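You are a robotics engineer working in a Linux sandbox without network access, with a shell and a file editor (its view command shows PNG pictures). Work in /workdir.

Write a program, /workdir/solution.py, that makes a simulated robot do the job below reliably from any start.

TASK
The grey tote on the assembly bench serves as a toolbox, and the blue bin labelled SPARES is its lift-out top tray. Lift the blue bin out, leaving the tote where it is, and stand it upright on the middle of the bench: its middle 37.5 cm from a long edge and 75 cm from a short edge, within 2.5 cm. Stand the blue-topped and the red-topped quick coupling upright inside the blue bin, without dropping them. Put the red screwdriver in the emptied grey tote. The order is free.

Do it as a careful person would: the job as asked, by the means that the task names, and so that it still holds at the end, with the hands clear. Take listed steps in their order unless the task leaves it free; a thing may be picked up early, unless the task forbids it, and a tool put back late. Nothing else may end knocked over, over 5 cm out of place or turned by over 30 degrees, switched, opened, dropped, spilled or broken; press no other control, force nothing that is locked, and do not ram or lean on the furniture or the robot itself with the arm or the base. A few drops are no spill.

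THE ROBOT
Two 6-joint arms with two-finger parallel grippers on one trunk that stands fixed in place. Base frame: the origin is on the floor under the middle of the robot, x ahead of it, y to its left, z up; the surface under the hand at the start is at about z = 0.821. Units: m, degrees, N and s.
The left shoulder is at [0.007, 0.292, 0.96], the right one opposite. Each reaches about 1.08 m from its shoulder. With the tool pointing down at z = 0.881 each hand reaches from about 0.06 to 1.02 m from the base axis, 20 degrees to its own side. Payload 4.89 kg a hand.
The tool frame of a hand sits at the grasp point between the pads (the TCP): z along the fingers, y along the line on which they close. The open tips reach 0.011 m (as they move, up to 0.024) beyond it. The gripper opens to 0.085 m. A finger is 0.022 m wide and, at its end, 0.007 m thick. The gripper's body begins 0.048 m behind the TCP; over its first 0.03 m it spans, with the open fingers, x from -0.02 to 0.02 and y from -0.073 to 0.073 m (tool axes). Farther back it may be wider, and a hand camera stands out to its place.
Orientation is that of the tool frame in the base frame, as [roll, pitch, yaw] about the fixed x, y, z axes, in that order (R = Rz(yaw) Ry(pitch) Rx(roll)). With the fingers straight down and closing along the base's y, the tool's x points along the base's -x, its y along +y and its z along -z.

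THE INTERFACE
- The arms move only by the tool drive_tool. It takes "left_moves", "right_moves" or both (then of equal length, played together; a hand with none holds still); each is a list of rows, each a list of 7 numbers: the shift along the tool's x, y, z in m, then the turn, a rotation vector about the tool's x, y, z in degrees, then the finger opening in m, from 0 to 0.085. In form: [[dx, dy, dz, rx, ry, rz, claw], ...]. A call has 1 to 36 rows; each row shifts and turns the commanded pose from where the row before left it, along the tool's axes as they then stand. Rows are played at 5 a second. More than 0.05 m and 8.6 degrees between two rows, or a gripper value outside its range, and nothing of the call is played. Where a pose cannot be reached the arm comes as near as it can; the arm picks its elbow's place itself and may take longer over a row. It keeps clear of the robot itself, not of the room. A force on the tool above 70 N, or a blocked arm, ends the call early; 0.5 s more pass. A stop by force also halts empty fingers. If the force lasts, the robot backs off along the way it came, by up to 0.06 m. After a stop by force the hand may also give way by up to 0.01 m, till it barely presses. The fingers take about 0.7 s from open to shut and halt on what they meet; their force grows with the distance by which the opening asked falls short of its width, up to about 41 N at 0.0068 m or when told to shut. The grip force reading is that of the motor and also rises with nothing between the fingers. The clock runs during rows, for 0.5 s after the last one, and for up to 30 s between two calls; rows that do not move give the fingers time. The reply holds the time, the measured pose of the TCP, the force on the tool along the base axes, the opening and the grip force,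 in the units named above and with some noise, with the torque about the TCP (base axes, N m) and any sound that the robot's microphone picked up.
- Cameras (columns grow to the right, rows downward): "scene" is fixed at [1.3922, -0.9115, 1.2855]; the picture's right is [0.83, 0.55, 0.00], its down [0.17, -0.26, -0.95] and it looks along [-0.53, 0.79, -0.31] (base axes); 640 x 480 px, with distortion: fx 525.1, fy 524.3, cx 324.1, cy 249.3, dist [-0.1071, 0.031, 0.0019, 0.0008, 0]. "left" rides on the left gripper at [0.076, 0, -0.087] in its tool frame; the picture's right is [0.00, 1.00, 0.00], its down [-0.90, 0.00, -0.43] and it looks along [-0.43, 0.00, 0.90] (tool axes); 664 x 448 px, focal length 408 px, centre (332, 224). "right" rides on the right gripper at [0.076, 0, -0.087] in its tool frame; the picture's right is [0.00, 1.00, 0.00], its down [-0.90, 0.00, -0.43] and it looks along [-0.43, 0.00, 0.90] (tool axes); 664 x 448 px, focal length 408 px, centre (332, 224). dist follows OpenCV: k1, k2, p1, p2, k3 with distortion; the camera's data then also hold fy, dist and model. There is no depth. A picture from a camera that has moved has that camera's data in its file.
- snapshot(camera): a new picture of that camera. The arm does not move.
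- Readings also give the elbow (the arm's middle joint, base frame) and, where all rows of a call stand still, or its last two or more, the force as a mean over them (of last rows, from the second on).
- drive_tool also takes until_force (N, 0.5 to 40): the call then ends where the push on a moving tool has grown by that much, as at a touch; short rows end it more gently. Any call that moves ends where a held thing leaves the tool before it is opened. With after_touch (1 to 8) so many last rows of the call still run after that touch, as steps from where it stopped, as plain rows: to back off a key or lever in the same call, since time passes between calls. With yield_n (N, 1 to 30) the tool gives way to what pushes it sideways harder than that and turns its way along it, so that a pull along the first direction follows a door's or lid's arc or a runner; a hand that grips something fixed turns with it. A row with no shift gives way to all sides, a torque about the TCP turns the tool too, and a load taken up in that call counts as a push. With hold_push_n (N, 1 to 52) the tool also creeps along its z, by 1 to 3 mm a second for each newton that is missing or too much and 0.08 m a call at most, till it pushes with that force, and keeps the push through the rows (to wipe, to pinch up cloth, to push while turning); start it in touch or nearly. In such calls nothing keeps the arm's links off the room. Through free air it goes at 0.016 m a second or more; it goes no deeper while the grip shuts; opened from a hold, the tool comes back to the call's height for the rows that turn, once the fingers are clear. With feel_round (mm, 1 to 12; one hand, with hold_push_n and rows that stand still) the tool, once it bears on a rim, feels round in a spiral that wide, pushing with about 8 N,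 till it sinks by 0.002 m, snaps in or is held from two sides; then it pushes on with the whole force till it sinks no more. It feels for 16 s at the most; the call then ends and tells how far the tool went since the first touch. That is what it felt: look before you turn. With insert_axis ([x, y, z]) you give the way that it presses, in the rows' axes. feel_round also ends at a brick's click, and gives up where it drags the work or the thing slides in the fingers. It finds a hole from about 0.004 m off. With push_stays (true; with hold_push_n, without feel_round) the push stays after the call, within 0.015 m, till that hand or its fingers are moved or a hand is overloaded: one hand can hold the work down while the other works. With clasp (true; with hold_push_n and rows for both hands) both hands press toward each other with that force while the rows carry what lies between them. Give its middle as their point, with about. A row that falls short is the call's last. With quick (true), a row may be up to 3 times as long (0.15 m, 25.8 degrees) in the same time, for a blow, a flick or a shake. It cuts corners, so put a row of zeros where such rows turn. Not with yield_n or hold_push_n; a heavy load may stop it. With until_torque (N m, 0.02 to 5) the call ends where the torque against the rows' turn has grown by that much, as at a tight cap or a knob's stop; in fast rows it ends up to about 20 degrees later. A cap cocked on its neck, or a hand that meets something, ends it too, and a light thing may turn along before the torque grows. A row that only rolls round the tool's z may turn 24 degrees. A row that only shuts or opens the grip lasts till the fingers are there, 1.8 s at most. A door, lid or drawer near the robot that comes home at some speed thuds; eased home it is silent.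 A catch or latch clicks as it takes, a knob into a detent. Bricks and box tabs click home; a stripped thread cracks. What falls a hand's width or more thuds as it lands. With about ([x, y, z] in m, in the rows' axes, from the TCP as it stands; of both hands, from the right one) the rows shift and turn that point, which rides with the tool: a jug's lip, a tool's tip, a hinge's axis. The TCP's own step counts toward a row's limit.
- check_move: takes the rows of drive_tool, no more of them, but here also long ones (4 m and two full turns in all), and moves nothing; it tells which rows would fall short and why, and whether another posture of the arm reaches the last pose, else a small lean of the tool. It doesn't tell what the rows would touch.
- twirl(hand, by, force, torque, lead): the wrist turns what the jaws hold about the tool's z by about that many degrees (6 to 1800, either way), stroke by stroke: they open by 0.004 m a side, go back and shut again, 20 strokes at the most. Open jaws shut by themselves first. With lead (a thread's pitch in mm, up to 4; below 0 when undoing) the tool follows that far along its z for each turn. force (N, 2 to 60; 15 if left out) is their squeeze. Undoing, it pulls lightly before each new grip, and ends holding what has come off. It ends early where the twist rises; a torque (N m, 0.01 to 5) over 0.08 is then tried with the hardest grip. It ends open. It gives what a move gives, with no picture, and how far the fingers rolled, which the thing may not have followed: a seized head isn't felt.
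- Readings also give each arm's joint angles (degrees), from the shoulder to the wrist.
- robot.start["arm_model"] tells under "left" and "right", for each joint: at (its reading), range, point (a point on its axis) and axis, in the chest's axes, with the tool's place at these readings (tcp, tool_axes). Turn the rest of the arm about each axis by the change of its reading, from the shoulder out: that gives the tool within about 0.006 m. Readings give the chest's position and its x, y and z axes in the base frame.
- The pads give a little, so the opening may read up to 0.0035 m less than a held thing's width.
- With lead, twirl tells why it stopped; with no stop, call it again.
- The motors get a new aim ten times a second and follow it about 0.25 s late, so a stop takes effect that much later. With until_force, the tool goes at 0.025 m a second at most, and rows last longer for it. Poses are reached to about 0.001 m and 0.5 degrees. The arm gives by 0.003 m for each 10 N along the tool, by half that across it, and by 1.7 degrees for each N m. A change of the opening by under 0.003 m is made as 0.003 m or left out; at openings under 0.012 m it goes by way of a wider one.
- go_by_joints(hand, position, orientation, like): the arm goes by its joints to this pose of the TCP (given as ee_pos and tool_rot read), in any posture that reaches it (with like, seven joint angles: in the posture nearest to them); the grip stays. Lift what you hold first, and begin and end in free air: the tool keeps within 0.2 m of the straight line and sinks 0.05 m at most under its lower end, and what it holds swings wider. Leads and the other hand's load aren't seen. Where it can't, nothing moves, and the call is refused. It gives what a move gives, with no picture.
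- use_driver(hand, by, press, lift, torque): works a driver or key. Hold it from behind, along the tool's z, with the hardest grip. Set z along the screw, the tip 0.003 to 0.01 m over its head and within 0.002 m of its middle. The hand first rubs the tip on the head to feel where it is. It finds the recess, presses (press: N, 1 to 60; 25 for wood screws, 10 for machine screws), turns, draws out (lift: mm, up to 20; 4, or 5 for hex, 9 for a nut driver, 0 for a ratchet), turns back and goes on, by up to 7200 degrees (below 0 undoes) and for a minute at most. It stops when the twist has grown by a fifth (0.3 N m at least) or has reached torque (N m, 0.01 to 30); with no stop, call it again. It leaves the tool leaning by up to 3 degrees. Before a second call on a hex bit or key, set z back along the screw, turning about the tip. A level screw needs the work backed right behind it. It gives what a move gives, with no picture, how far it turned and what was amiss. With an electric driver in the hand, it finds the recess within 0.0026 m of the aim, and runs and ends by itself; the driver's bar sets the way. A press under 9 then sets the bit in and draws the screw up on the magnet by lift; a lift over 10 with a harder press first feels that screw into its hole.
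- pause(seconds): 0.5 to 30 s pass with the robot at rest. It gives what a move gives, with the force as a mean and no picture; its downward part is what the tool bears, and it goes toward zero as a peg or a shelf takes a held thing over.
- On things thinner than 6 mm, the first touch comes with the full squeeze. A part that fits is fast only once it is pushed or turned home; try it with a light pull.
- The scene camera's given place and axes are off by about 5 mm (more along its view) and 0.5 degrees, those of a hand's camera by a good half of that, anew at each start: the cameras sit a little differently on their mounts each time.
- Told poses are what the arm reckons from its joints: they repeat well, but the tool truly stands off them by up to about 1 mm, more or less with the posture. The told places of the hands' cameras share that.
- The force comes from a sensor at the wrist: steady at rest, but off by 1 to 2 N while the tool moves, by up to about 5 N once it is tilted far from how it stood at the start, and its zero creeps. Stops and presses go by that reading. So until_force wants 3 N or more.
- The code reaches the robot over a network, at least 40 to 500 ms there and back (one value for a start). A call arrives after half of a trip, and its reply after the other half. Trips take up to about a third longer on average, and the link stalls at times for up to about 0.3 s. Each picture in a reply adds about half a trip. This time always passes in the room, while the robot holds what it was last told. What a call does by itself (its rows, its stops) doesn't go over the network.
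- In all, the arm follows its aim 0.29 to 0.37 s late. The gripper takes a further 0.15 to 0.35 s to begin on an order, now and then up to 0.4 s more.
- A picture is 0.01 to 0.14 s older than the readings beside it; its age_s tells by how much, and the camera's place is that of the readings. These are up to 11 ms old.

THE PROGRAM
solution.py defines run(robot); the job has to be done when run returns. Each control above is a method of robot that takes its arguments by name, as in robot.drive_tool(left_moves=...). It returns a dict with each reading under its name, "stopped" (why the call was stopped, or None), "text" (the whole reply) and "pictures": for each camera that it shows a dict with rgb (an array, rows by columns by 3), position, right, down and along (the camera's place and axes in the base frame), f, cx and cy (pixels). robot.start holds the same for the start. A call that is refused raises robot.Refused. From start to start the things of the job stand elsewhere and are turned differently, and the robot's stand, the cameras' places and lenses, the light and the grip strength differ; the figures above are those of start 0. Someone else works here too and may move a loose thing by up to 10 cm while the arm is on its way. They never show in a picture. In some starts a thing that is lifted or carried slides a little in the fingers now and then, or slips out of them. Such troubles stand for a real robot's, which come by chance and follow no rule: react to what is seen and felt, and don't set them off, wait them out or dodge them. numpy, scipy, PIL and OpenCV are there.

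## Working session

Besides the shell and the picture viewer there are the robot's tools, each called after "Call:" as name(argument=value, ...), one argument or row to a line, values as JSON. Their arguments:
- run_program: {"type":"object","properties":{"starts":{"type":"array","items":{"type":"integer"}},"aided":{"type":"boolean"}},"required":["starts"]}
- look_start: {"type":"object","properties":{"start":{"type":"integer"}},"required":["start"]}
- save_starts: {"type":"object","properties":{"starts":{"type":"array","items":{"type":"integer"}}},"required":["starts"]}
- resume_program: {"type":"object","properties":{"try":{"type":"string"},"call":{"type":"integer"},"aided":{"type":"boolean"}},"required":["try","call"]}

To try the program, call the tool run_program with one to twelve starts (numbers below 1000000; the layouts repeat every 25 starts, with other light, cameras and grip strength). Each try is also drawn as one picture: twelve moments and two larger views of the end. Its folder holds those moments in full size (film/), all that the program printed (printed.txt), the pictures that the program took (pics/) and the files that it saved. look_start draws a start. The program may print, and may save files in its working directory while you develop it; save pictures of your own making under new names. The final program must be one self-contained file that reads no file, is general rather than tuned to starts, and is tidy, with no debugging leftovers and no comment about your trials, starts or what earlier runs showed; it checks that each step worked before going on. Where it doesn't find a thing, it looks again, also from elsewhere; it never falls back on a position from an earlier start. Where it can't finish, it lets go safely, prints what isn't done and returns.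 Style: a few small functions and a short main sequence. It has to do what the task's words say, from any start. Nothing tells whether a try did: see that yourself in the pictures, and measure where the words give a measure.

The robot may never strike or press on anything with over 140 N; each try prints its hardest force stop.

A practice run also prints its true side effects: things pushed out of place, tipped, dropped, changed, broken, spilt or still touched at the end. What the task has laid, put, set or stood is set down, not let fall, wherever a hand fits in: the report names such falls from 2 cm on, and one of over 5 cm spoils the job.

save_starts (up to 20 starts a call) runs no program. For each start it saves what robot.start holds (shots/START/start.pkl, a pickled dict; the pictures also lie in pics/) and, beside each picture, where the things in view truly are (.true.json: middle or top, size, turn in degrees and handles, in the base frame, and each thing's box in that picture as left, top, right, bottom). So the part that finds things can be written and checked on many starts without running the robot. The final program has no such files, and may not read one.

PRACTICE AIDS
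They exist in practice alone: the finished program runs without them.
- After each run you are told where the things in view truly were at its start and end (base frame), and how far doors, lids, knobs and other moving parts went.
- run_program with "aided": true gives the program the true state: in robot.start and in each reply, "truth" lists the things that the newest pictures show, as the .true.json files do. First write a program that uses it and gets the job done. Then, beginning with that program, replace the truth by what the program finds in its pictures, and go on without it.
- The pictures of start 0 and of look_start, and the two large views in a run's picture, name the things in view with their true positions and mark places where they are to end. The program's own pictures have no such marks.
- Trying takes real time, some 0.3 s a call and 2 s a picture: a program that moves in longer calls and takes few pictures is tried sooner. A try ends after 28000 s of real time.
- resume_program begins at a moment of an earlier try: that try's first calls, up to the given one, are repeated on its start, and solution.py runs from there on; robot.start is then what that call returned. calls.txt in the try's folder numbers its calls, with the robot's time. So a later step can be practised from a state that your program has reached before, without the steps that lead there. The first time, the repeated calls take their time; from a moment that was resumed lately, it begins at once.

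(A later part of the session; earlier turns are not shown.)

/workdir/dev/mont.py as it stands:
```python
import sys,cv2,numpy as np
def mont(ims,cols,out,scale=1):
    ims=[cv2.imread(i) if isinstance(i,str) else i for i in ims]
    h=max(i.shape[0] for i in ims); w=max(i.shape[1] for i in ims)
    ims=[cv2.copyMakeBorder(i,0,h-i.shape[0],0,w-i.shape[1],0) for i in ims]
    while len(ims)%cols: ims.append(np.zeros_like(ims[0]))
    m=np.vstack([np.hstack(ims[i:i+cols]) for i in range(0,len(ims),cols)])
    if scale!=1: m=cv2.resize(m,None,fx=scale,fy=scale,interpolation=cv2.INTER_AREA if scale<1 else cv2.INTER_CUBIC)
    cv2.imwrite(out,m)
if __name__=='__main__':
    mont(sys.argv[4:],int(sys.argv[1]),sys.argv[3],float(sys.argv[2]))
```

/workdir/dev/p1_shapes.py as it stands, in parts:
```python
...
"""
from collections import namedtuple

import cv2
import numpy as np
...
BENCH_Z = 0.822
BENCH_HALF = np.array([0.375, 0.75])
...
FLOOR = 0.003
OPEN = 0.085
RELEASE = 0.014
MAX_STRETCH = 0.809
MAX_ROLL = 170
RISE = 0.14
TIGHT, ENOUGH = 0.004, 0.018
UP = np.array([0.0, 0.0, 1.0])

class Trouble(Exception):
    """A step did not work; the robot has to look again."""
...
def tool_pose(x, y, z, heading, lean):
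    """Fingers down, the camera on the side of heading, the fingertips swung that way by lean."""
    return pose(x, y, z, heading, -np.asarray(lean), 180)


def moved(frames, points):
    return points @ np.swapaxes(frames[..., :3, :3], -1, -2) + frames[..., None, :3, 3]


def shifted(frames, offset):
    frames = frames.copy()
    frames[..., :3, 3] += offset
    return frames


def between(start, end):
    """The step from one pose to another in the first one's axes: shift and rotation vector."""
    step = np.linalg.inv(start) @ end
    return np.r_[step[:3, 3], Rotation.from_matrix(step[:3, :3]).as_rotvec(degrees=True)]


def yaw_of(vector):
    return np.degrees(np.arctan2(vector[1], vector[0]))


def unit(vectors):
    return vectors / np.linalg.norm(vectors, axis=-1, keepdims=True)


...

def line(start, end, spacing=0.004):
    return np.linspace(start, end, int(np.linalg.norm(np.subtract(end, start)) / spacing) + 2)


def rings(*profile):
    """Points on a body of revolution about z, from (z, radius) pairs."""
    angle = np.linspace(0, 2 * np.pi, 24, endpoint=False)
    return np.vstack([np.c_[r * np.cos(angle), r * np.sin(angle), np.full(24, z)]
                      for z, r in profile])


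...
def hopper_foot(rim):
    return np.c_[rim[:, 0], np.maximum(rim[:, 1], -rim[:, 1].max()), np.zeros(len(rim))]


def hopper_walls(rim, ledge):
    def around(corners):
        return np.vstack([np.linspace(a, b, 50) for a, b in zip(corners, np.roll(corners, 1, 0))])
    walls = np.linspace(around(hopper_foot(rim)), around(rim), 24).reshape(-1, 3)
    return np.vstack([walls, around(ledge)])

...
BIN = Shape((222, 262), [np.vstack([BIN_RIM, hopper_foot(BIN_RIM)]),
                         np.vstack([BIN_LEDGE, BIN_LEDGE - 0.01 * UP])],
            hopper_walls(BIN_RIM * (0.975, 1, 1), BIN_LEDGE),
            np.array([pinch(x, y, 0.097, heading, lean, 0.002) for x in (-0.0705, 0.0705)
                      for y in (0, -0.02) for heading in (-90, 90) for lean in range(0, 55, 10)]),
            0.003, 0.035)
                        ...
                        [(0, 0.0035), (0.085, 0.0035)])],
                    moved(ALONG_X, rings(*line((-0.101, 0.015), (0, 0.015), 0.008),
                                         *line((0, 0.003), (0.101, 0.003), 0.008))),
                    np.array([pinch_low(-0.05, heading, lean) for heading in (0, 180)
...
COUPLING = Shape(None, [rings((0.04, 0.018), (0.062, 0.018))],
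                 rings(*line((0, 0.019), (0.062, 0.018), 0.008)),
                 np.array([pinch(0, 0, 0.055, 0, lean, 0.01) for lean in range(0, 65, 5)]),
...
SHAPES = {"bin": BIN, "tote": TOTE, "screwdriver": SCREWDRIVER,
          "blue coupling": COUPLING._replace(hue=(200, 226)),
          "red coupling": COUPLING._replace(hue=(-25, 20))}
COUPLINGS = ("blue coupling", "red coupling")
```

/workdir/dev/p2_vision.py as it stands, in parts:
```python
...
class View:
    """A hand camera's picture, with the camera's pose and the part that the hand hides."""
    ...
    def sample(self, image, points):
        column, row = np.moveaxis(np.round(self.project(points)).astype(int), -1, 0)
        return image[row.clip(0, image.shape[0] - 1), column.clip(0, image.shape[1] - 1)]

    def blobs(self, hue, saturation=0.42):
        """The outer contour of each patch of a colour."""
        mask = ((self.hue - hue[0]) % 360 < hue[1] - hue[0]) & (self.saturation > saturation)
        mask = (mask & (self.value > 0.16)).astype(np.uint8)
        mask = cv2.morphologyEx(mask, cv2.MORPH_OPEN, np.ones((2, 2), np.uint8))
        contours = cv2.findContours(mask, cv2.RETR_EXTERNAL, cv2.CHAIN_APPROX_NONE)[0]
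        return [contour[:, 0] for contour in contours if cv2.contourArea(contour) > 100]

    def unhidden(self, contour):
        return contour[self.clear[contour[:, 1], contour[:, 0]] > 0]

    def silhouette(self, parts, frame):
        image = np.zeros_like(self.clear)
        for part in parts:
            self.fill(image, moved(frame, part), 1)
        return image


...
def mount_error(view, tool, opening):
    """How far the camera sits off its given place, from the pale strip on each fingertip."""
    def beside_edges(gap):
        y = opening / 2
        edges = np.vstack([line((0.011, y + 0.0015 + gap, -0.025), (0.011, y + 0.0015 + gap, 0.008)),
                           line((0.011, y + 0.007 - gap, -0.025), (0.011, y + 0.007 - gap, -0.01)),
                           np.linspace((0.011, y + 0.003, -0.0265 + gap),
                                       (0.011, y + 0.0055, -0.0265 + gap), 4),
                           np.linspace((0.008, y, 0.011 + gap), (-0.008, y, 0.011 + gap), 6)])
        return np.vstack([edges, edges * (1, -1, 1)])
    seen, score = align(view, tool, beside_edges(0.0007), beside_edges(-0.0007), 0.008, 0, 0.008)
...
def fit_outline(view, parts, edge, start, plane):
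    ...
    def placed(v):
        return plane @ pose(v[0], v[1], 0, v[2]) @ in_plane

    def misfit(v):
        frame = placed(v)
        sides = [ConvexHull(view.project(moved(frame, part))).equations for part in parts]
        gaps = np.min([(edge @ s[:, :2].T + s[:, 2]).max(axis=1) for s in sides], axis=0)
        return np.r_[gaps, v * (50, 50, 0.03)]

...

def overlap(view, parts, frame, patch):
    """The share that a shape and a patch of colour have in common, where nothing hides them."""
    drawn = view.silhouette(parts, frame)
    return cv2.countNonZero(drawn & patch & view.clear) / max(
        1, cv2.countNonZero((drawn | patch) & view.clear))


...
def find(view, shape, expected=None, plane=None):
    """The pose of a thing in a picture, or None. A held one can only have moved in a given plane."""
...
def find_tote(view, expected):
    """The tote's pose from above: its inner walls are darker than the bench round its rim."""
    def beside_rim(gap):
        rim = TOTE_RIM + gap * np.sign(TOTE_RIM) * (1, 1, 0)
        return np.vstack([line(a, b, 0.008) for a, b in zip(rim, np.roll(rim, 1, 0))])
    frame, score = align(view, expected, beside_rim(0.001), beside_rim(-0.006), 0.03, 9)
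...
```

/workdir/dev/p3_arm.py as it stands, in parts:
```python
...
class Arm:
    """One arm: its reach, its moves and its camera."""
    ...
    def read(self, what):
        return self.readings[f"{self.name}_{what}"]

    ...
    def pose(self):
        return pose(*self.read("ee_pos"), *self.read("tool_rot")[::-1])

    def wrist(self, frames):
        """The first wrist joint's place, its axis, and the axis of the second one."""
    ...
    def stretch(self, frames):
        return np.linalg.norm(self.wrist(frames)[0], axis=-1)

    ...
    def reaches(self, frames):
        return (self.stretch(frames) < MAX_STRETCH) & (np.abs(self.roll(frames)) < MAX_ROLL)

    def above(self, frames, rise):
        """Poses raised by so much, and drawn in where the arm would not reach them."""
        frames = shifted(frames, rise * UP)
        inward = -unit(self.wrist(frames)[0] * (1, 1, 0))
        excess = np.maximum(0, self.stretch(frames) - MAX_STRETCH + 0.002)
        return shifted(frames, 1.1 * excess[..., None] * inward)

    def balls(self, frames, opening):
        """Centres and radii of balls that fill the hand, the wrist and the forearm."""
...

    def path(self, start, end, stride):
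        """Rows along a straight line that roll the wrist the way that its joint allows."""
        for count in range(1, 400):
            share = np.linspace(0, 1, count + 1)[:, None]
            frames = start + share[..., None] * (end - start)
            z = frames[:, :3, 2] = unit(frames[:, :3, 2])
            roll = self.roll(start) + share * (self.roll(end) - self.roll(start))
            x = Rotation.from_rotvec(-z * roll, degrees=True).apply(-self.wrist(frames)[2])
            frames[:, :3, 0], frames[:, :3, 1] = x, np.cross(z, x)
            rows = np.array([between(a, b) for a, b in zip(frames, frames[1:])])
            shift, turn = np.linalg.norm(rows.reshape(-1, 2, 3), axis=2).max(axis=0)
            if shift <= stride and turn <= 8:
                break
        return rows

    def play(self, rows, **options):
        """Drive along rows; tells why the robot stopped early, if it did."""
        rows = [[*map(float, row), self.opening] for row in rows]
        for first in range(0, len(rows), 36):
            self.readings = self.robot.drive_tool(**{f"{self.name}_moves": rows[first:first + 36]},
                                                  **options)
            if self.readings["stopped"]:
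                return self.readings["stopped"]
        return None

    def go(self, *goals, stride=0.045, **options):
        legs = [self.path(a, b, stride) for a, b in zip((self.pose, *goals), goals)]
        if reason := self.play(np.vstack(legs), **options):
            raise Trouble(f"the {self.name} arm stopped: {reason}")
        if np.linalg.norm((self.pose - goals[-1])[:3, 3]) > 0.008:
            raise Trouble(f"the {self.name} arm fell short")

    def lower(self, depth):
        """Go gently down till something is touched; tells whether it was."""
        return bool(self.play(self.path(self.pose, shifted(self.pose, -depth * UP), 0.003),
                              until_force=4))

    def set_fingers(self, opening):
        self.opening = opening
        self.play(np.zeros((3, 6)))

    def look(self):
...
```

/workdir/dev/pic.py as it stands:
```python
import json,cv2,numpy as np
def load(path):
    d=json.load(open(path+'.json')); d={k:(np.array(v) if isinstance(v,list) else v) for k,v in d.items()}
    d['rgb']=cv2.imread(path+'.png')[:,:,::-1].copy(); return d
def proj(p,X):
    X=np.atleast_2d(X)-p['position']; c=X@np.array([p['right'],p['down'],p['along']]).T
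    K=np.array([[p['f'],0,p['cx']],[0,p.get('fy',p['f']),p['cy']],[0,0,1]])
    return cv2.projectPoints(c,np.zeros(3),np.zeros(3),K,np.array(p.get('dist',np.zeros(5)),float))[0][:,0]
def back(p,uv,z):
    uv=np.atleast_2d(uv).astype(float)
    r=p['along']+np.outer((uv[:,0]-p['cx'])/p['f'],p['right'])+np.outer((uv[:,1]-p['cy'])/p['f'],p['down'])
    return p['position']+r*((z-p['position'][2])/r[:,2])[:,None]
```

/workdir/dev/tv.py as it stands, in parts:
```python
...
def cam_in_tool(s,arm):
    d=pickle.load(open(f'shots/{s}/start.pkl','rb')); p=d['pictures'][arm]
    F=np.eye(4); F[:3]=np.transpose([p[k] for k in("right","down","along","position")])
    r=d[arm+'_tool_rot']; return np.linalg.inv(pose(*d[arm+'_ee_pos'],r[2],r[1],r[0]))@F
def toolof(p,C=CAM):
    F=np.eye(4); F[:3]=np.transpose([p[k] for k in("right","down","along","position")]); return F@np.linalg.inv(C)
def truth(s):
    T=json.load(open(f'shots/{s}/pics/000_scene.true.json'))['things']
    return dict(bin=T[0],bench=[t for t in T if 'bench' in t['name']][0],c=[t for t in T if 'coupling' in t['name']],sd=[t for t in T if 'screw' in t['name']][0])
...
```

```bash
cd /workdir; python3 - <<'EOF'
s=open('dev/p3_arm.py').read()
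a=s.index('    def path('); b=s.index('    def play(')
s=s[:a]+'''    def course(self, start, end, count):
        """Poses on a straight line; where the direct turn is barred, the wrist rolls instead."""
        share = np.linspace(0, 1, count + 1)[:, None]
        frames = start + share[..., None] * (end - start)
        turns = Rotation.from_rotvec(share * between(start, end)[3:], degrees=True)
        direct = frames.copy()
        direct[:, :3, :3] = start[:3, :3] @ turns.as_matrix()
        roll = self.roll(direct)
        if (np.abs(np.diff(roll)).max() < 90 and np.abs(roll).max() < MAX_ROLL + 3
                and self.stretch(direct).max() < MAX_STRETCH + 0.003):
            return direct
        z = frames[:, :3, 2] = unit(frames[:, :3, 2])
        turns = Rotation.from_rotvec(-z * (roll[0] + share * (roll[-1] - roll[0])), degrees=True)
        x = turns.apply(-self.wrist(frames)[2])
        frames[:, :3, 0], frames[:, :3, 1] = x, np.cross(z, x)
        return frames

    def rows(self, start, end, stride):
        for count in range(1, 400):
            frames = self.course(start, end, count)
            rows = np.array([between(a, b) for a, b in zip(frames, frames[1:])])
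            shift, turn = np.linalg.norm(rows.reshape(-1, 2, 3), axis=2).max(axis=0)
            if shift <= stride and turn <= 8:
                break
        return rows

'''+s[b:]
s=s.replace('self.path(','self.rows(')
open('dev/p3_arm.py','w').write(s)
EOF
cat > dev/p4_plan.py <<'EOF'
# Choosing grips and places

Plan = namedtuple("Plan", "score arm grip hand target")


def obstacles(poses, ignore=None):
    points = [moved(frame, SHAPES[name].solid) for name, frame in poses.items() if name != ignore]
    return cKDTree(np.vstack([np.zeros((1, 3)), *points]))


def gap_to(tree, centres, radii):
    """The least gap between each set of balls and the obstacles, counted up to ENOUGH."""
    gaps = np.full(centres.shape[:-1], ENOUGH)
    radii = np.broadcast_to(radii, gaps.shape)
    for radius in np.unique(radii[:1]):
        near = (radii == radius) & (centres[..., 2] - radius < tree.maxes[2] + ENOUGH)
        gaps[near] = tree.query(centres[near], distance_upper_bound=radius + ENOUGH)[0] - radius
    return gaps.clip(max=ENOUGH).min(axis=-1)


def room_round(arm, hands, opening, tree, load):
    """The least gap round the arm and its load, for each tool pose."""
    centres, radii = arm.balls(hands, opening)
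    gaps = gap_to(tree, centres, radii)
    if load is not None:
        gaps = np.minimum(gaps, gap_to(tree, moved(hands, load), 0.002))
    return np.where((centres[..., 2] - radii).min(axis=-1) > BENCH_Z, gaps, 0)


def rate(arm, hands, opening, tree, load=None):
    """Rate tool poses by the room on the way down to them; -inf for those that won't do."""
    scores = np.where(arm.reaches(hands), ENOUGH, -np.inf)
    for rise in (0, 0.02, 0.05, RISE):
        fit = np.flatnonzero(scores > 0)
        frames = arm.above(hands[fit], rise)
        gaps = room_round(arm, frames, opening, tree, load)
        scores[fit] = np.where((gaps > TIGHT) & arm.reaches(frames),
                               np.minimum(scores[fit], gaps), -np.inf)
    strain = np.maximum(0, arm.stretch(hands) - 0.76)
    return scores - 0.04 * strain - 0.01 * (1 + hands[:, 2, 2])


def load_of(shape, grip):
    return moved(np.linalg.inv(grip), shape.solid[::len(shape.solid) // 120 + 1])


def rate_places(arm, shape, grip, targets, tree):
    return rate(arm, targets @ grip, shape.width + RELEASE, tree, load_of(shape, grip))


def choose(arms, name, poses, targets):
    """The best arm, grip and target for moving a thing, or None."""
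    shape, frame, tree = SHAPES[name], poses[name], obstacles(poses, name)
    turns = pose(yaw=range(0, 360, 10)) if name in COUPLINGS else pose()[None]
    best = None
    for arm, grip in product(arms, shape.grips):
        hands = frame @ turns @ grip
        taking = rate(arm, hands, shape.opening, tree)
        if taking.max() == -np.inf:
            continue
        placing = rate_places(arm, shape, grip, targets, tree)
        fit = np.flatnonzero(placing > -np.inf)
        if len(fit):
            rolls = np.abs(arm.roll(hands)[:, None] - arm.roll(targets[fit] @ grip))
            scores = (np.minimum(taking[:, None], placing[fit]) + 0.5 * placing[fit]
                      + 0.5 * taking[:, None] - 1e-5 * rolls
                      - 2e-6 * np.abs(arm.roll(hands) - arm.roll(arm.pose))[:, None])
            i, j = np.unravel_index(scores.argmax(), scores.shape)
            if best is None or scores[i, j] > best.score:
                best = Plan(scores[i, j], arm, grip, hands[i], targets[fit[j]])
    return best


EOF
cat > dev/p5_job.py <<'EOF'
# What the robot knows

def extent(name, frame):
    points = moved(frame, SHAPES[name].solid)
    return np.r_[points.min(axis=0), points.max(axis=0)]


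class Cell:
    """The two arms, and what their cameras have shown of the bench."""

    def __init__(self, robot):
        self.arms = self.left, self.right = Arm(robot, "left"), Arm(robot, "right")
        self.bench = None
        self.poses = {}
        self.held = None

    def use(self, arm):
        """Give one arm the bench to itself."""
        self.park(self.right if arm is self.left else self.left)
        return arm

    def park(self, arm):
        if np.linalg.norm((arm.pose - arm.parking)[:3, 3]) > 0.01:
            arm.go(arm.parking)

    def inside(self, name, container):
        if name not in self.poses or container not in self.poses:
            return False
        frame = np.linalg.inv(self.poses[container]) @ self.poses[name]
        points = moved(frame, SHAPES[name].solid)[:, :2]
        return bool((np.abs(points) < SHAPES[container].solid[:, :2].max(axis=0) + 0.004).all())

    def take_in(self, view, focus=None):
        """Update the poses from a picture; gives the names of the things that it shows."""
        seen = set()
        for name in (name for name in LOOSE if name != self.held):
            shape = SHAPES[name]
            frame = find(view, shape, self.poses.get(name))
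            if frame is None:
                continue
            in_view = view.sample(view.clear, moved(frame, np.vstack(shape.outline))).mean()
            on_bench = (np.abs(between(self.bench, frame)[:2]) < BENCH_HALF).all()
            if on_bench and in_view > (0 if name == focus else 0.8):
                self.poses[name] = frame
                if name == "bin":
                    self.poses.setdefault("tote", frame @ pose(y=-0.004))
                raised = self.inside(name, "tote") or name != "bin" and self.inside(name, "bin")
                frame[2, 3] += BENCH_Z + FLOOR * raised - extent(name, frame)[2]
                seen.add(name)
        return seen

    def confirm(self, arm, name, tolerance):
        """Check that a thing is where it was; gives the small shift that the closer look shows."""
        before = self.poses[name]
        if name not in self.take_in(arm.look(), name):
            raise Trouble(f"the {name} is not where it was")
        if np.abs(extent(name, self.poses[name]) - extent(name, before)).max() > tolerance:
            raise Trouble(f"the {name} has moved")
        return (self.poses[name] - before)[:3, 3]

    def survey(self):
        """Find the bench and every loose thing, from as many places as it takes."""
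        views, seen = [], set()
        for x, y, lean in LOOKOUTS:
            arm = self.left if y > 0 else self.right
            arm.opening = OPEN
            self.use(arm).go(tool_pose(x, y, 1.3, 180, lean))
            views.append(arm.look())
            if self.bench is None:
                self.bench = find_bench(views)
                fresh = views
            else:
                fresh = views[-1:]
            if self.bench is not None:
                seen = seen.union(*map(self.take_in, fresh))
                if seen >= set(LOOSE):
                    return
        raise Trouble("can't find the " + (", ".join(set(LOOSE) - seen) if seen else "bench"))


# Picking and placing

def pick(cell, name, arms, targets):
    """Take a thing with a grip that also suits one of the targets; gives the plan."""
    shape = SHAPES[name]
    for tolerance in (0.03, None):
        plan = choose(arms, name, cell.poses, targets())
        if plan is None:
            raise Trouble(f"no way to move the {name}")
        arm, arms = cell.use(plan.arm), [plan.arm]
        arm.opening = OPEN if tolerance else shape.opening
        arm.go(arm.above(plan.hand, RISE))
        if tolerance:
            cell.confirm(arm, name, tolerance)
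    arm.go(arm.above(plan.hand, 0.05))
    hand = shifted(plan.hand, cell.confirm(arm, name, 0.01))
    arm.go(arm.above(hand, 0.02), hand, until_force=8)
    cell.confirm(arm, name, 0.007)
    arm.set_fingers(0)
    if abs(arm.read("width") - shape.width) > 0.007:
        raise Trouble(f"the fingers missed the {name}")
    cell.held = name
    return plan


def grip_now(cell, arm, grip):
    """Look at the thing in the hand, which may have slid between the pads; gives the true grip."""
    view = arm.look()
    cell.take_in(view, "bin")
    frame = find(view, SHAPES[cell.held], arm.pose @ np.linalg.inv(grip), arm.pose @ pose(roll=90))
    if frame is None:
        raise Trouble(f"the {cell.held} is not in the hand")
    return np.linalg.inv(frame) @ arm.pose


def put(cell, plan, targets):
    """Carry the held thing to the best target, lower it till it bears, let go and look."""
    arm, name = plan.arm, cell.held
    shape = SHAPES[name]
    arm.go(arm.above(arm.pose, 0.02), arm.above(arm.pose, 0.05), arm.above(arm.pose, RISE), stride=0.02)
    grip_now(cell, arm, plan.grip)
    arm.go(arm.above(plan.target @ plan.grip, RISE), stride=0.03)
    grip = grip_now(cell, arm, plan.grip)
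    grip = plan.grip
    places = targets()
    scores = rate_places(arm, shape, grip, places, obstacles(cell.poses, name))
    scores -= 1e-5 * np.abs(arm.roll(places @ grip) - arm.roll(arm.pose))
    if scores.max() == -np.inf:
        raise Trouble(f"no room for the {name}")
    target = places[scores.argmax()]
    hand = target @ grip
    arm.go(arm.above(hand, RISE))
    arm.go(arm.above(hand, 0.05), arm.above(hand, 0.02), arm.above(hand, 0.012), until_force=8)
    grip_now(cell, arm, grip)
    if not arm.lower(0.025) or abs(arm.pose[2, 3] - hand[2, 3]) > 0.008:
        raise Trouble(f"the {name} did not come to rest")
    cell.poses[name], cell.held = target, None
    arm.set_fingers(shape.width + RELEASE)
    arm.go(arm.above(arm.pose, 0.02), arm.above(arm.pose, 0.05), stride=0.01)
    arm.go(arm.above(hand, RISE))
    arm.set_fingers(OPEN)
    cell.confirm(arm, name, 0.03)


def move(cell, name, arms, targets):
    put(cell, pick(cell, name, arms, targets), targets)


# The job

def loading_place(cell):
    """The middle of the bench, or a place short of it if the left arm can't reach in well there."""
    away = (cell.bench[:3, 3] - cell.left.base) * (1, 1, 0)
    excess = np.linalg.norm(away) - 0.955
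    return shifted(cell.bench, -unit(away) * excess) if excess > 0.02 else cell.bench


def lift_bin_out(cell):
    move(cell, "bin", [cell.right], lambda: loading_place(cell) @ pose(yaw=[0, -15]))


def stow_screwdriver(cell):
    def in_tote():
        return cell.poses["tote"] @ pose(0, [-0.01, 0.01], FLOOR, [0, 180, 15, 195, -15, 165])
    move(cell, "screwdriver", [cell.right], in_tote)


def load_coupling(cell, name):
    def in_bin():
        first = not any(cell.inside(other, "bin") for other in COUPLINGS if other != name)
        return cell.poses["bin"] @ pose(np.arange(-0.04, 0.041, 0.01),
                                        np.arange(0.005 if first else -0.065, 0.07, 0.01),
                                        FLOOR, range(0, 360, 10))
    move(cell, name, [cell.left], in_bin)


def run(robot):
    cell = Cell(robot)
    cell.survey()
    lift_bin_out(cell)
    stow_screwdriver(cell)
    for name in COUPLINGS:
        load_coupling(cell, name)
    cell.park(cell.left)
EOF
cat > dev/p9_log.py <<'EOF'


# ---- development logging
import time as _time
np.set_printoptions(precision=1, suppress=True, linewidth=200)
def _fmt(f):
    e = Rotation.from_matrix(f[:3, :3]).as_euler("xyz", degrees=True)
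    return f"{f[:3,3]*1000} rpy{e}"
_state = {"n": 0, "cell": None}
_play = Arm.play
def play(self, rows, **o):
    r = _play(self, rows, **o)
    _state["n"] += 1
    snd = [l for l in self.readings["text"].splitlines() if any(w in l.lower() for w in ("sound", "thud", "click", "heard", "short", "note"))]
    print(f"  t{self.readings['t']:.1f} {self.name[0]} rows{len(rows)} {_fmt(self.pose)} w{self.read('width')*1000:.1f} F{np.array(self.read('force'))} {o or ''} {r or ''} {snd or ''}")
    return r
Arm.play = play
_take = Cell.take_in
def take_in(self, view, focus=None):
    t = _time.process_time(); seen = _take(self, view, focus)
    print(f"  LOOK({focus}) {_time.process_time()-t:.1f}s", "; ".join(f"{n} {self.poses[n][:3,3]*1000} {yaw_of(self.poses[n][:,0]):.0f}" + (" LYING" if self.poses[n][2,2] < .9 else "") for n in sorted(seen)))
    return seen
Cell.take_in = take_in
_choose = choose
def choose(arms, name, poses, targets):
    t = _time.process_time(); p = _choose(arms, name, poses, targets)
    print(f"CHOOSE {name} {_time.process_time()-t:.1f}s", p and f"{p.arm.name} score {p.score*1000:.1f} hand {_fmt(p.hand)} roll {p.arm.roll(p.hand):.0f} -> {_fmt(p.target)} roll {p.arm.roll(p.target@p.grip):.0f}")
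    return p
_grip_now = grip_now
def grip_now(cell, arm, grip):
    g = _grip_now(cell, arm, grip)
    d = between(np.eye(4), grip @ np.eye(4)); e = between(np.eye(4), np.linalg.inv(g) @ grip)
    print(f"  INHAND {cell.held} shift {e[:3]*1000} turn {e[3:]}")
    return g
_fb = find_bench
def find_bench(views):
    b = _fb(views); print("BENCH", b if b is None else _fmt(b)); return b
EOF
python3 - <<'EOF'
s=open('/workdir/dev/p1_shapes.py').read()
s=s.replace('from collections import namedtuple\n','from collections import namedtuple\nfrom itertools import product\n')
s=s.replace('COUPLINGS = ("blue coupling", "red coupling")\n','COUPLINGS = ("blue coupling", "red coupling")\nLOOSE = ("bin", "screwdriver", *COUPLINGS)\n')
s=s.replace('UP = np.array','''LOOKOUTS = [(0.58, 0.42, 0), (0.58, -0.36, 0), (0.62, -0.05, -12), (0.66, 0.25, -20),
            (0.62, 0.55, -12), (0.66, -0.45, -20), (0.48, 0.1, 0)]
UP = np.array''')
open('/workdir/dev/p1_shapes.py','w').write(s)
s=open('/workdir/dev/p3_arm.py').read()
s=s.replace('excess = np.maximum(0, self.stretch(frames) - MAX_STRETCH + 0.002)','excess = np.maximum(0, self.stretch(frames) - MAX_STRETCH + 0.002) * (rise > 0)')
open('/workdir/dev/p3_arm.py','w').write(s)
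EOF
cat > dev/build.sh <<'EOF'
#!/bin/sh
cd /workdir; cat dev/p1_shapes.py dev/p2_vision.py dev/p3_arm.py dev/p4_plan.py dev/p5_job.py "$@" > solution.py
EOF
chmod +x dev/build.sh; dev/build.sh dev/p9_log.py
cat > dev/t8.py <<'EOF'
import sys; sys.path.insert(0,'dev')
import tv,glob,pickle
from pic import load
exec(open('solution.py').read())
class R: pass
for s in (1,5,12,14):
    r=R(); r.start=pickle.load(open(f'shots/{s}/start.pkl','rb')); c=Cell(r); T=tv.truth(s)
    print('START',s,T['bin']['centre'],[x['centre'] for x in T['c']],T['sd']['centre'],T['sd']['yaw'])
    fs=sorted(f[:-4] for f in glob.glob(f'runs/004_start{s}/pics/*.png') if '000_' not in f); V=[]
    for f,a in zip(fs,['left','right','right','left']):
        p=load(f); t=tv.toolof(p,tv.cam_in_tool(s,a)); V.append(View(p,mount_error(View(p,np.eye(4),t,.0851),t,.0851),t,.0851))
    c.bench=find_bench(V[:2])
    for v in V: c.take_in(v)
    print('tote',_fmt(find_tote(V[2],c.poses['tote'])))
    choose([c.right],'bin',c.poses,loading_place(c)@pose(yaw=[0,-15]))
EOF
python3 dev/t8.py
```

```text
START 1 [0.884, -0.291, 0.882] [[0.786, 0.371, 0.853], [0.802, 0.055, 0.853]] [0.736, 0.072, 0.836] -96.0
BENCH [974.7   3.7 822. ] rpy[ 0.   0.  -0.2]
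  LOOK(None) 0.3s blue coupling [787.7 373.7 822. ] -6; red coupling [802.   59.1 822. ] -0; screwdriver [735.5  76.5 823. ] -95
  LOOK(None) 0.4s bin [ 886.9 -292.1  825. ] -1; red coupling [802.6  55.3 822. ] 3
  LOOK(None) 0.1s 
  LOOK(None) 0.1s blue coupling [785.2 369.1 822. ] -5Traceback (most recent call last):
  File "/workdir/dev/t8.py", line 14, in <module>
    print('tote',_fmt(find_tote(V[2],c.poses['tote'])))
                      ~~~~~~~~~^^^^^^^^^^^^^^^^^^^^^^
  File "<string>", line 347, in find_tote
  File "<string>", line 237, in align
ValueError: operands could not be broadcast together with shapes (2197,134) (2197,128) 
```

```bash
cd /workdir; python3 - <<'EOF'
s=open('dev/p2_vision.py').read()
s=s.replace('return np.vstack([line(a, b, 0.008) for a, b in zip(rim, np.roll(rim, 1, 0))])','return loop(rim, 20)')
s=s.replace('''        edges = np.vstack([line((0.011, y + 0.0015 + gap, -0.025), (0.011, y + 0.0015 + gap, 0.008)),
                           line((0.011, y + 0.007 - gap, -0.025), (0.011, y + 0.007 - gap, -0.01)),
                           np.linspace((0.011, y + 0.003, -0.0265 + gap),
                                       (0.011, y + 0.0055, -0.0265 + gap), 4),
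                           np.linspace((0.008, y, 0.011 + gap), (-0.008, y, 0.011 + gap), 6)])
''','''        inner, outer, rear = y + 0.0015 + gap, y + 0.007 - gap, gap - 0.0265
        edges = np.vstack([np.linspace((0.011, inner, -0.025), (0.011, inner, 0.008), 10),
                           np.linspace((0.011, outer, -0.025), (0.011, outer, -0.01), 5),
                           np.linspace((0.011, y + 0.003, rear), (0.011, y + 0.0055, rear), 4),
                           np.linspace((0.008, y, 0.011 + gap), (-0.008, y, 0.011 + gap), 6)])
''')
open('dev/p2_vision.py','w').write(s)
s=open('dev/p1_shapes.py').read()
s=s.replace('''def line(start, end, spacing=0.004):
    return np.linspace(start, end, int(np.linalg.norm(np.subtract(end, start)) / spacing) + 2)
''','''def loop(corners, per_side):
    """Points along the sides of a polygon."""
    return np.linspace(corners, np.roll(corners, 1, axis=0), per_side).reshape(-1, 3)
''')
s=s.replace('''    def around(corners):
        return np.vstack([np.linspace(a, b, 50) for a, b in zip(corners, np.roll(corners, 1, 0))])
    walls = np.linspace(around(hopper_foot(rim)), around(rim), 24).reshape(-1, 3)
    return np.vstack([walls, around(ledge)])''','''    walls = np.linspace(loop(hopper_foot(rim), 50), loop(rim, 50), 24).reshape(-1, 3)
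    return np.vstack([walls, loop(ledge, 40)])''')
s=s.replace('''rings(*line((-0.101, 0.015), (0, 0.015), 0.008),
                                         *line((0, 0.003), (0.101, 0.003), 0.008))''','''rings(*np.linspace((-0.101, 0.014), (0, 0.014), 14),
                                         *np.linspace((0, 0.003), (0.101, 0.003), 14))''')
s=s.replace('rings(*line((0, 0.019), (0.062, 0.018), 0.008))','rings(*np.linspace((0, 0.019), (0.062, 0.018), 9))')
open('dev/p1_shapes.py','w').write(s)
s=open('dev/p4_plan.py').read()
s=s.replace('''    return moved(np.linalg.inv(grip), shape.solid[::len(shape.solid) // 120 + 1])''','''    """A sample of a held thing's surface, in the tool frame."""
    sample = np.random.default_rng(0).permutation(shape.solid)[:150]
    return moved(np.linalg.inv(grip), sample)''')
open('dev/p4_plan.py','w').write(s)
EOF
dev/build.sh dev/p9_log.py; python3 dev/t8.py
```

```text
START 1 [0.884, -0.291, 0.882] [[0.786, 0.371, 0.853], [0.802, 0.055, 0.853]] [0.736, 0.072, 0.836] -96.0
BENCH [974.7   3.7 822. ] rpy[ 0.   0.  -0.2]
  LOOK(None) 0.3s blue coupling [787.7 373.7 822. ] -6; red coupling [802.   59.1 822. ] -0; screwdriver [735.5  76.5 822. ] -95
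  LOOK(None) 0.4s bin [ 886.9 -292.1  825. ] -1; red coupling [802.6  55.3 822. ] 3
  LOOK(None) 0.1s 
  LOOK(None) 0.1s blue coupling [785.2 369.1 822. ] -5
tote [ 882.9 -295.6  822. ] rpy[0.  0.  0.4]
CHOOSE bin 0.2s right score 33.9 hand [ 816.3 -312.1  923.9] rpy[180.  -20.   89.5] roll -82 -> [929.1  24.5 822. ] rpy[  0.    0.  -15.2] roll -123
START 5 [0.875, -0.22, 0.882] [[0.663, 0.262, 0.853], [0.786, 0.144, 0.853]] [0.708, -0.01, 0.836] -19.0
BENCH [924.5  98.8 822. ] rpy[0.  0.  0.2]
  LOOK(None) 0.4s blue coupling [660.1 259.6 822. ] -4; red coupling [782.2 141.3 822. ] 4; screwdriver [703.7 -12.8 822. ] -20
  LOOK(None) 0.2s screwdriver [708.3  -7.  822. ] -19
  LOOK(None) 0.1s bin [ 875.6 -222.7  825. ] -0; screwdriver [710.7 -13.7 822. ] -18
  LOOK(None) 0.1s blue coupling [664.7 262.  822. ] -5
tote [ 878.1 -224.2  822. ] rpy[0.  0.  0.2]
CHOOSE bin 0.2s right score 32.1 hand [ 805.  -243.   923.9] rpy[180.  -20.   89.7] roll -87 -> [924.5  98.8 822. ] rpy[  0.    0.  -14.8] roll -127
START 12 [0.875, -0.31, 0.882] [[0.93, 0.242, 0.853], [0.796, 0.158, 0.853]] [0.591, 0.064, 0.834] 108.0
BENCH [926.6  53.4 822. ] rpy[ 0.   0.  -0.1]
  LOOK(None) 0.4s blue coupling [930.7 243.1 822. ] 2; red coupling [796.  159.8 822. ] 1; screwdriver [590.8  66.5 822. ] 107
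  LOOK(None) 0.3s bin [ 879.6 -309.5  825. ] -1; screwdriver [592.7  66.  822. ] 108
  LOOK(None) 0.1s bin [ 875.2 -311.9  825. ] -0
  LOOK(None) 0.1s blue coupling [931.1 243.3 822. ] -1
tote [ 877.5 -313.   822. ] rpy[0. 0. 0.]
CHOOSE bin 0.2s right score 32.3 hand [ 804.5 -331.7  924. ] rpy[180.  -10.   89.6] roll -84 -> [926.6  53.4 822. ] rpy[  0.    0.  -15.1] roll -126
START 14 [0.903, -0.291, 0.882] [[0.802, 0.083, 0.853], [1.077, 0.135, 0.853]] [0.722, -0.08, 0.836] -31.0
BENCH [925.2   1.1 822. ] rpy[ 0.   0.  -0.1]
  LOOK(None) 0.1s blue coupling [804.6  82.  822. ] 62
  LOOK(None) 0.2s bin [ 904.6 -292.4  825. ] 0; blue coupling [799.8  81.3 822. ] 36; screwdriver [719.8 -80.6 822. ] -30
  LOOK(None) 0.2s bin [ 902.1 -293.1  825. ] -0; screwdriver [721.7 -82.5 822. ] -30
  LOOK(None) 0.2s blue coupling [803.8  82.4 822. ] 36; screwdriver [722.8 -78.9 822. ] -31
tote [ 903.2 -293.9  822. ] rpy[0.  0.  0.5]
CHOOSE bin 0.2s right score 33.9 hand [ 831.5 -313.1  924. ] rpy[180.  -10.   89.7] roll -85 -> [925.2   1.1 822. ] rpy[  0.    0.  -15.1] roll -123
```

Call:
run_program(
  starts=[0],
)

```text
start 0: the program crashed; ended at 19 s after 13 calls; force stops 0; side effects: none; picture: runs/006_start0/film.png
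truly, at the start (base frame, m): picking bin middle [0.875, -0.367, 0.882], turned 0.0 degrees; left assembly bench top [0.925, 0.0, 0.822], turned 0.0 degrees; quick coupling middle [0.665, 0.288, 0.853], turned -77.0 degrees; quick coupling middle [0.777, 0.331, 0.853], turned -61.0 degrees; insulated screwdriver middle [0.732, 0.073, 0.836], turned -5.0 degrees; picking bin middle [0.875, -0.371, 0.867], turned 0.0 degrees
truly, at the end (base frame, m): picking bin middle [0.875, -0.367, 0.882], turned 0.0 degrees; left assembly bench top [0.925, 0.0, 0.822], turned 0.0 degrees; quick coupling middle [0.665, 0.288, 0.853], turned -77.0 degrees; spares bin in trolley slot 12 top [0.875, -0.368, 0.828], turned 0.0 degrees; quick coupling middle [0.777, 0.331, 0.853], turned -61.0 degrees; insulated screwdriver middle [0.732, 0.073, 0.836], turned -5.0 degrees; kit 4417 bin top [0.875, -0.372, 0.825], turned 0.0 degrees; picking bin middle [0.875, -0.371, 0.867], turned 0.0 degrees
  t2.0 r rows6 [ 420.4 -499.6 1250.5] rpy[179.9   0.3 180. ] w85.1 F[ 0.2 -0.7 -0.1]   
  t4.3 l rows8 [ 579.7  421.2 1300.1] rpy[-179.8    0.  -180. ] w85.1 F[ 0.3  0.4 -1.1]   
BENCH None
  t6.3 l rows5 [ 420.2  499.2 1249.8] rpy[-179.9    0.2 -180. ] w85.1 F[-0.6 -1.   0. ]   
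  t8.1 r rows5 [ 579.8 -360.4 1298.1] rpy[-179.8   -0.6 -180. ] w85.1 F[-0.1 -0.3  0.5]   
BENCH [926.9   2.2 822. ] rpy[0.  0.  0.2]
  LOOK(None) 0.3s blue coupling [665.1 289.6 822. ] 2; red coupling [776.8 332.8 822. ] 1; screwdriver [731.8  76.1 822. ] -5
  LOOK(None) 0.1s bin [ 884.4 -370.4  825. ] -1; screwdriver [738.8  73.1 822. ] -4
CHOOSE bin 0.2s right score 34.2 hand [ 813.6 -390.2  923.9] rpy[180.  -20.   89.3] roll -76 -> [926.9   2.2 822. ] rpy[  0.    0.  -14.8] roll -121
  t12.1 r rows12 [ 815.2 -389.9 1065.2] rpy[180.  -20.1  89.2] w85.1 F[ 0.1 -0.5 -0.1]   
  LOOK(bin) 0.1s bin [ 874.  -369.9  825. ] -0
CHOOSE bin 0.2s right score 30.0 hand [ 803.4 -389.8  924. ] rpy[180.  -10.   89.6] roll -79 -> [926.9   2.2 822. ] rpy[  0.    0.  -14.8] roll -122
  t14.4 r rows2 [ 803.3 -390.4 1064.6] rpy[179.7 -10.   89.7] w35.2 F[ 0.4 -0.4  0.5]   
  t15.8 r rows3 [ 803.  -389.   973.2] rpy[180.  -10.   89.7] w35.2 F[ 0.4 -1.2  0.6]   
  LOOK(bin) 0.0s bin [ 873.6 -367.5  825. ] -1
  t18.7 r rows2 [ 802.6 -387.7  923.9] rpy[180.  -10.   89.7] w35.2 F[-0.2 -0.5  1.2] {'until_force': 8}  
  LOOK(bin) 0.0s bin [ 873.4 -342.   822. ] -0
Traceback (most recent call last):
  File "solution.py", line 725, in run
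    lift_bin_out(cell)
    ~~~~~~~~~~~~^^^^^^
  File "solution.py", line 704, in lift_bin_out
    move(cell, "bin", [cell.right], lambda: loading_place(cell) @ pose(yaw=[0, -15]))
    ~~~~^^^^^^^^^^^^^^^^^^^^^^^^^^^^^^^^^^^^^^^^^^^^^^^^^^^^^^^^^^^^^^^^^^^^^^^^^^^^^
  File "solution.py", line 691, in move
    put(cell, pick(cell, name, arms, targets), targets)
              ~~~~^^^^^^^^^^^^^^^^^^^^^^^^^^^
  File "solution.py", line 643, in pick
    cell.confirm(arm, name, 0.007)
    ~~~~~~~~~~~~^^^^^^^^^^^^^^^^^^
  File "solution.py", line 603, in confirm
    raise Trouble(f"the {name} has moved")
<run_path>.Trouble: the bin has moved
```

```bash
cd /workdir; python3 dev/mont.py 3 0.6 pics/a.png $(ls runs/006_start0/pics/*.png | tail -3)
```

```text
(no output)
```

View /workdir/pics/a.png

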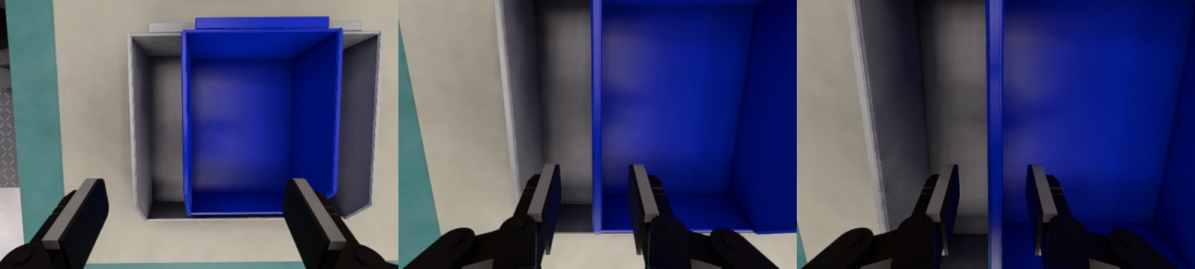

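```bash
cd /workdir; python3 - <<'EOF'
s=open('dev/p2_vision.py').read()
a=s.index('        return np.r_[gaps, v * (50'); b=s.index('def overlap')
s=s[:a]+'''        return np.r_[np.arcsinh(gaps / 2) * 2, v * (1000, 1000, 0.7)]

    return placed(least_squares(misfit, np.zeros(3), x_scale=[1, 1, 500], max_nfev=25).x)


'''+s[b:]
open('dev/p2_vision.py','w').write(s)
EOF
dev/build.sh dev/p9_log.py; python3 dev/t8.py | grep -v CHOOSE | cut -c1-150 | head -12
```

```text
START 1 [0.884, -0.291, 0.882] [[0.786, 0.371, 0.853], [0.802, 0.055, 0.853]] [0.736, 0.072, 0.836] -96.0
BENCH [974.7   3.7 822. ] rpy[ 0.   0.  -0.2]
  LOOK(None) 0.2s blue coupling [787.8 373.8 822. ] 0; red coupling [802.  59. 822.] -0
  LOOK(None) 0.3s bin [ 887.3 -290.8  825. ] 0; red coupling [802.7  55.7 822. ] 0
  LOOK(None) 0.1s 
  LOOK(None) 0.1s blue coupling [785.3 369.1 822. ] 0
tote [ 883.8 -294.8  822. ] rpy[ 0.   0.  -0.3]
START 5 [0.875, -0.22, 0.882] [[0.663, 0.262, 0.853], [0.786, 0.144, 0.853]] [0.708, -0.01, 0.836] -19.0
BENCH [924.5  98.8 822. ] rpy[0.  0.  0.2]
  LOOK(None) 0.2s blue coupling [660.1 259.5 822. ] 0; red coupling [782.2 141.3 822. ] 0; screwdriver [710.5 -15.1 822. ] -19
  LOOK(None) 0.2s screwdriver [708.8  -7.3 822. ] -19
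  LOOK(None) 0.2s bin [ 876.2 -222.1  825. ] -1; screwdriver [710.5 -13.6 822. ] -18
```

Call:
run_program(
  starts=[0],
)

```text
start 0: the program crashed; ended at 19 s after 13 calls; force stops 0; side effects: none; picture: runs/007_start0/film.png
truly, at the start (base frame, m): picking bin middle [0.875, -0.367, 0.882], turned 0.0 degrees; left assembly bench top [0.925, 0.0, 0.822], turned 0.0 degrees; quick coupling middle [0.665, 0.288, 0.853], turned -77.0 degrees; quick coupling middle [0.777, 0.331, 0.853], turned -61.0 degrees; insulated screwdriver middle [0.732, 0.073, 0.836], turned -5.0 degrees; picking bin middle [0.875, -0.371, 0.867], turned 0.0 degrees
truly, at the end (base frame, m): picking bin middle [0.875, -0.367, 0.882], turned 0.0 degrees; left assembly bench top [0.925, 0.0, 0.822], turned 0.0 degrees; quick coupling middle [0.665, 0.288, 0.853], turned -77.0 degrees; spares bin in trolley slot 12 top [0.875, -0.368, 0.828], turned 0.0 degrees; quick coupling middle [0.777, 0.331, 0.853], turned -61.0 degrees; insulated screwdriver middle [0.732, 0.073, 0.836], turned -5.0 degrees; kit 4417 bin top [0.875, -0.372, 0.825], turned 0.0 degrees; picking bin middle [0.875, -0.371, 0.867], turned 0.0 degrees
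  t1.9 r rows6 [ 420.2 -499.6 1250. ] rpy[179.9   0.3 180. ] w85.1 F[ 0.3 -0.7 -0.4]   
  t4.3 l rows8 [ 579.4  420.7 1299.2] rpy[-179.8    0.  -180. ] w85.1 F[ 0.4  0.1 -1.4]   
BENCH None
  t6.3 l rows5 [ 420.3  499.6 1251. ] rpy[-179.9    0.2 -180. ] w85.1 F[-0.4 -0.6  0. ]   
  t8.2 r rows5 [ 580.4 -360.  1298.8] rpy[180.   -0.6 180. ] w85.1 F[ 0.1 -0.6  0.5]   
BENCH [926.8   2.6 822. ] rpy[0.  0.  0.2]
  LOOK(None) 0.2s blue coupling [665.1 289.5 822. ] -0; red coupling [776.4 332.8 822. ] 0; screwdriver [738.   75.6 822. ] -5
  LOOK(None) 0.1s bin [ 883.6 -369.6  825. ] -1; screwdriver [738.4  71.7 822. ] -4
CHOOSE bin 0.2s right score 34.2 hand [ 812.9 -389.6  923.9] rpy[180.  -20.   89.5] roll -75 -> [926.8   2.6 822. ] rpy[  0.    0.  -14.8] roll -121
  t12.1 r rows12 [ 813.7 -390.6 1065.1] rpy[179.8 -19.7  89.7] w85.1 F[ 0.2 -0.7  0.3]   
  LOOK(bin) 0.1s bin [ 874.7 -370.   825. ] -0
CHOOSE bin 0.2s right score 32.3 hand [ 804.1 -389.9  924. ] rpy[180.  -10.   89.7] roll -79 -> [926.8   2.6 822. ] rpy[  0.    0.  -14.8] roll -122
  t14.4 r rows2 [ 804.5 -390.5 1064.5] rpy[179.9 -10.1  89.7] w35.2 F[ 0.1 -0.2  0. ]   
  t15.8 r rows3 [ 804.6 -389.9  973.6] rpy[180.  -10.1  89.7] w35.2 F[ 0.1 -1.3  0.6]   
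  LOOK(bin) 0.0s bin [ 873.7 -367.4  825. ] -1
  t18.7 r rows2 [ 802.7 -387.2  923.9] rpy[180.  -10.1  89.7] w35.2 F[-0.2 -0.2  1.1] {'until_force': 8}  
  LOOK(bin) 0.0s bin [ 873.7 -340.8  822. ] -0
Traceback (most recent call last):
  File "solution.py", line 722, in run
    lift_bin_out(cell)
    ~~~~~~~~~~~~^^^^^^
  File "solution.py", line 701, in lift_bin_out
    move(cell, "bin", [cell.right], lambda: loading_place(cell) @ pose(yaw=[0, -15]))
    ~~~~^^^^^^^^^^^^^^^^^^^^^^^^^^^^^^^^^^^^^^^^^^^^^^^^^^^^^^^^^^^^^^^^^^^^^^^^^^^^^
  File "solution.py", line 688, in move
    put(cell, pick(cell, name, arms, targets), targets)
              ~~~~^^^^^^^^^^^^^^^^^^^^^^^^^^^
  File "solution.py", line 640, in pick
    cell.confirm(arm, name, 0.007)
    ~~~~~~~~~~~~^^^^^^^^^^^^^^^^^^
  File "solution.py", line 600, in confirm
    raise Trouble(f"the {name} has moved")
<run_path>.Trouble: the bin has moved
```

```bash
cd /workdir; cat > dev/dbg.py <<'EOF'
import sys; sys.path.insert(0,'dev')
import tv,glob,pickle,re
from pic import load
from mont import mont
exec(open('solution.py').read())
def views(run):
    s=int(run.split('start')[-1])%25
    fs=sorted(f[:-4] for f in glob.glob(f'{run}/pics/*.png') if '000_' not in f and 'scene' not in f); return fs
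_err={}
def view(f,w):
    a='left' if 'left' in f else 'right'; run=f.split('/pics')[0]
    if (run,a) not in _err:
        g=[x for x in views(run) if a in x][0]; p=load(g); t=tv.toolof(p,C); _err[run,a]=mount_error(View(p,np.eye(4),t,.0851),t,.0851)
    p=load(f); v=View(p,_err[run,a],tv.toolof(p,C),w); v.rgb=p['rgb']; v.tool=tv.toolof(p,C); return v
C=np.mean([tv.cam_in_tool(s,a) for s in range(15) for a in('left','right')],axis=0)
def draw(v,shape=None,frames=()):
    im=(255*(v.rgb[:,:,::-1]/255.)**.7).astype(np.uint8).copy()
    cv2.drawContours(im,cv2.findContours(v.clear.copy(),cv2.RETR_LIST,cv2.CHAIN_APPROX_NONE)[0],-1,(255,0,255),1)
    if shape is not None:
        for c in v.blobs(shape.hue):
            e=v.unhidden(c); im[e[:,1],e[:,0]]=(0,255,0)
        for f,col in zip(frames,((0,255,255),(0,0,0),(255,255,255))):
            if f is not None: cv2.drawContours(im,cv2.findContours(v.silhouette(shape.outline,f),cv2.RETR_LIST,cv2.CHAIN_APPROX_NONE)[0],-1,col,1)
    return im
EOF
cat > dev/t9.py <<'EOF'
from dbg import *
fs=views('runs/007_start0'); ims=[]
for f,w in zip(fs[-3:],(.0851,.0352,.0352)):
    v=view(f,w); e=pose(.874,-.3675,.825); ims.append(draw(v,BIN,[e,find(v,BIN,e)]))
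mont(ims,3,'pics/a.png',.8)
EOF
python3 dev/t9.py
```

```text
(no output)
```

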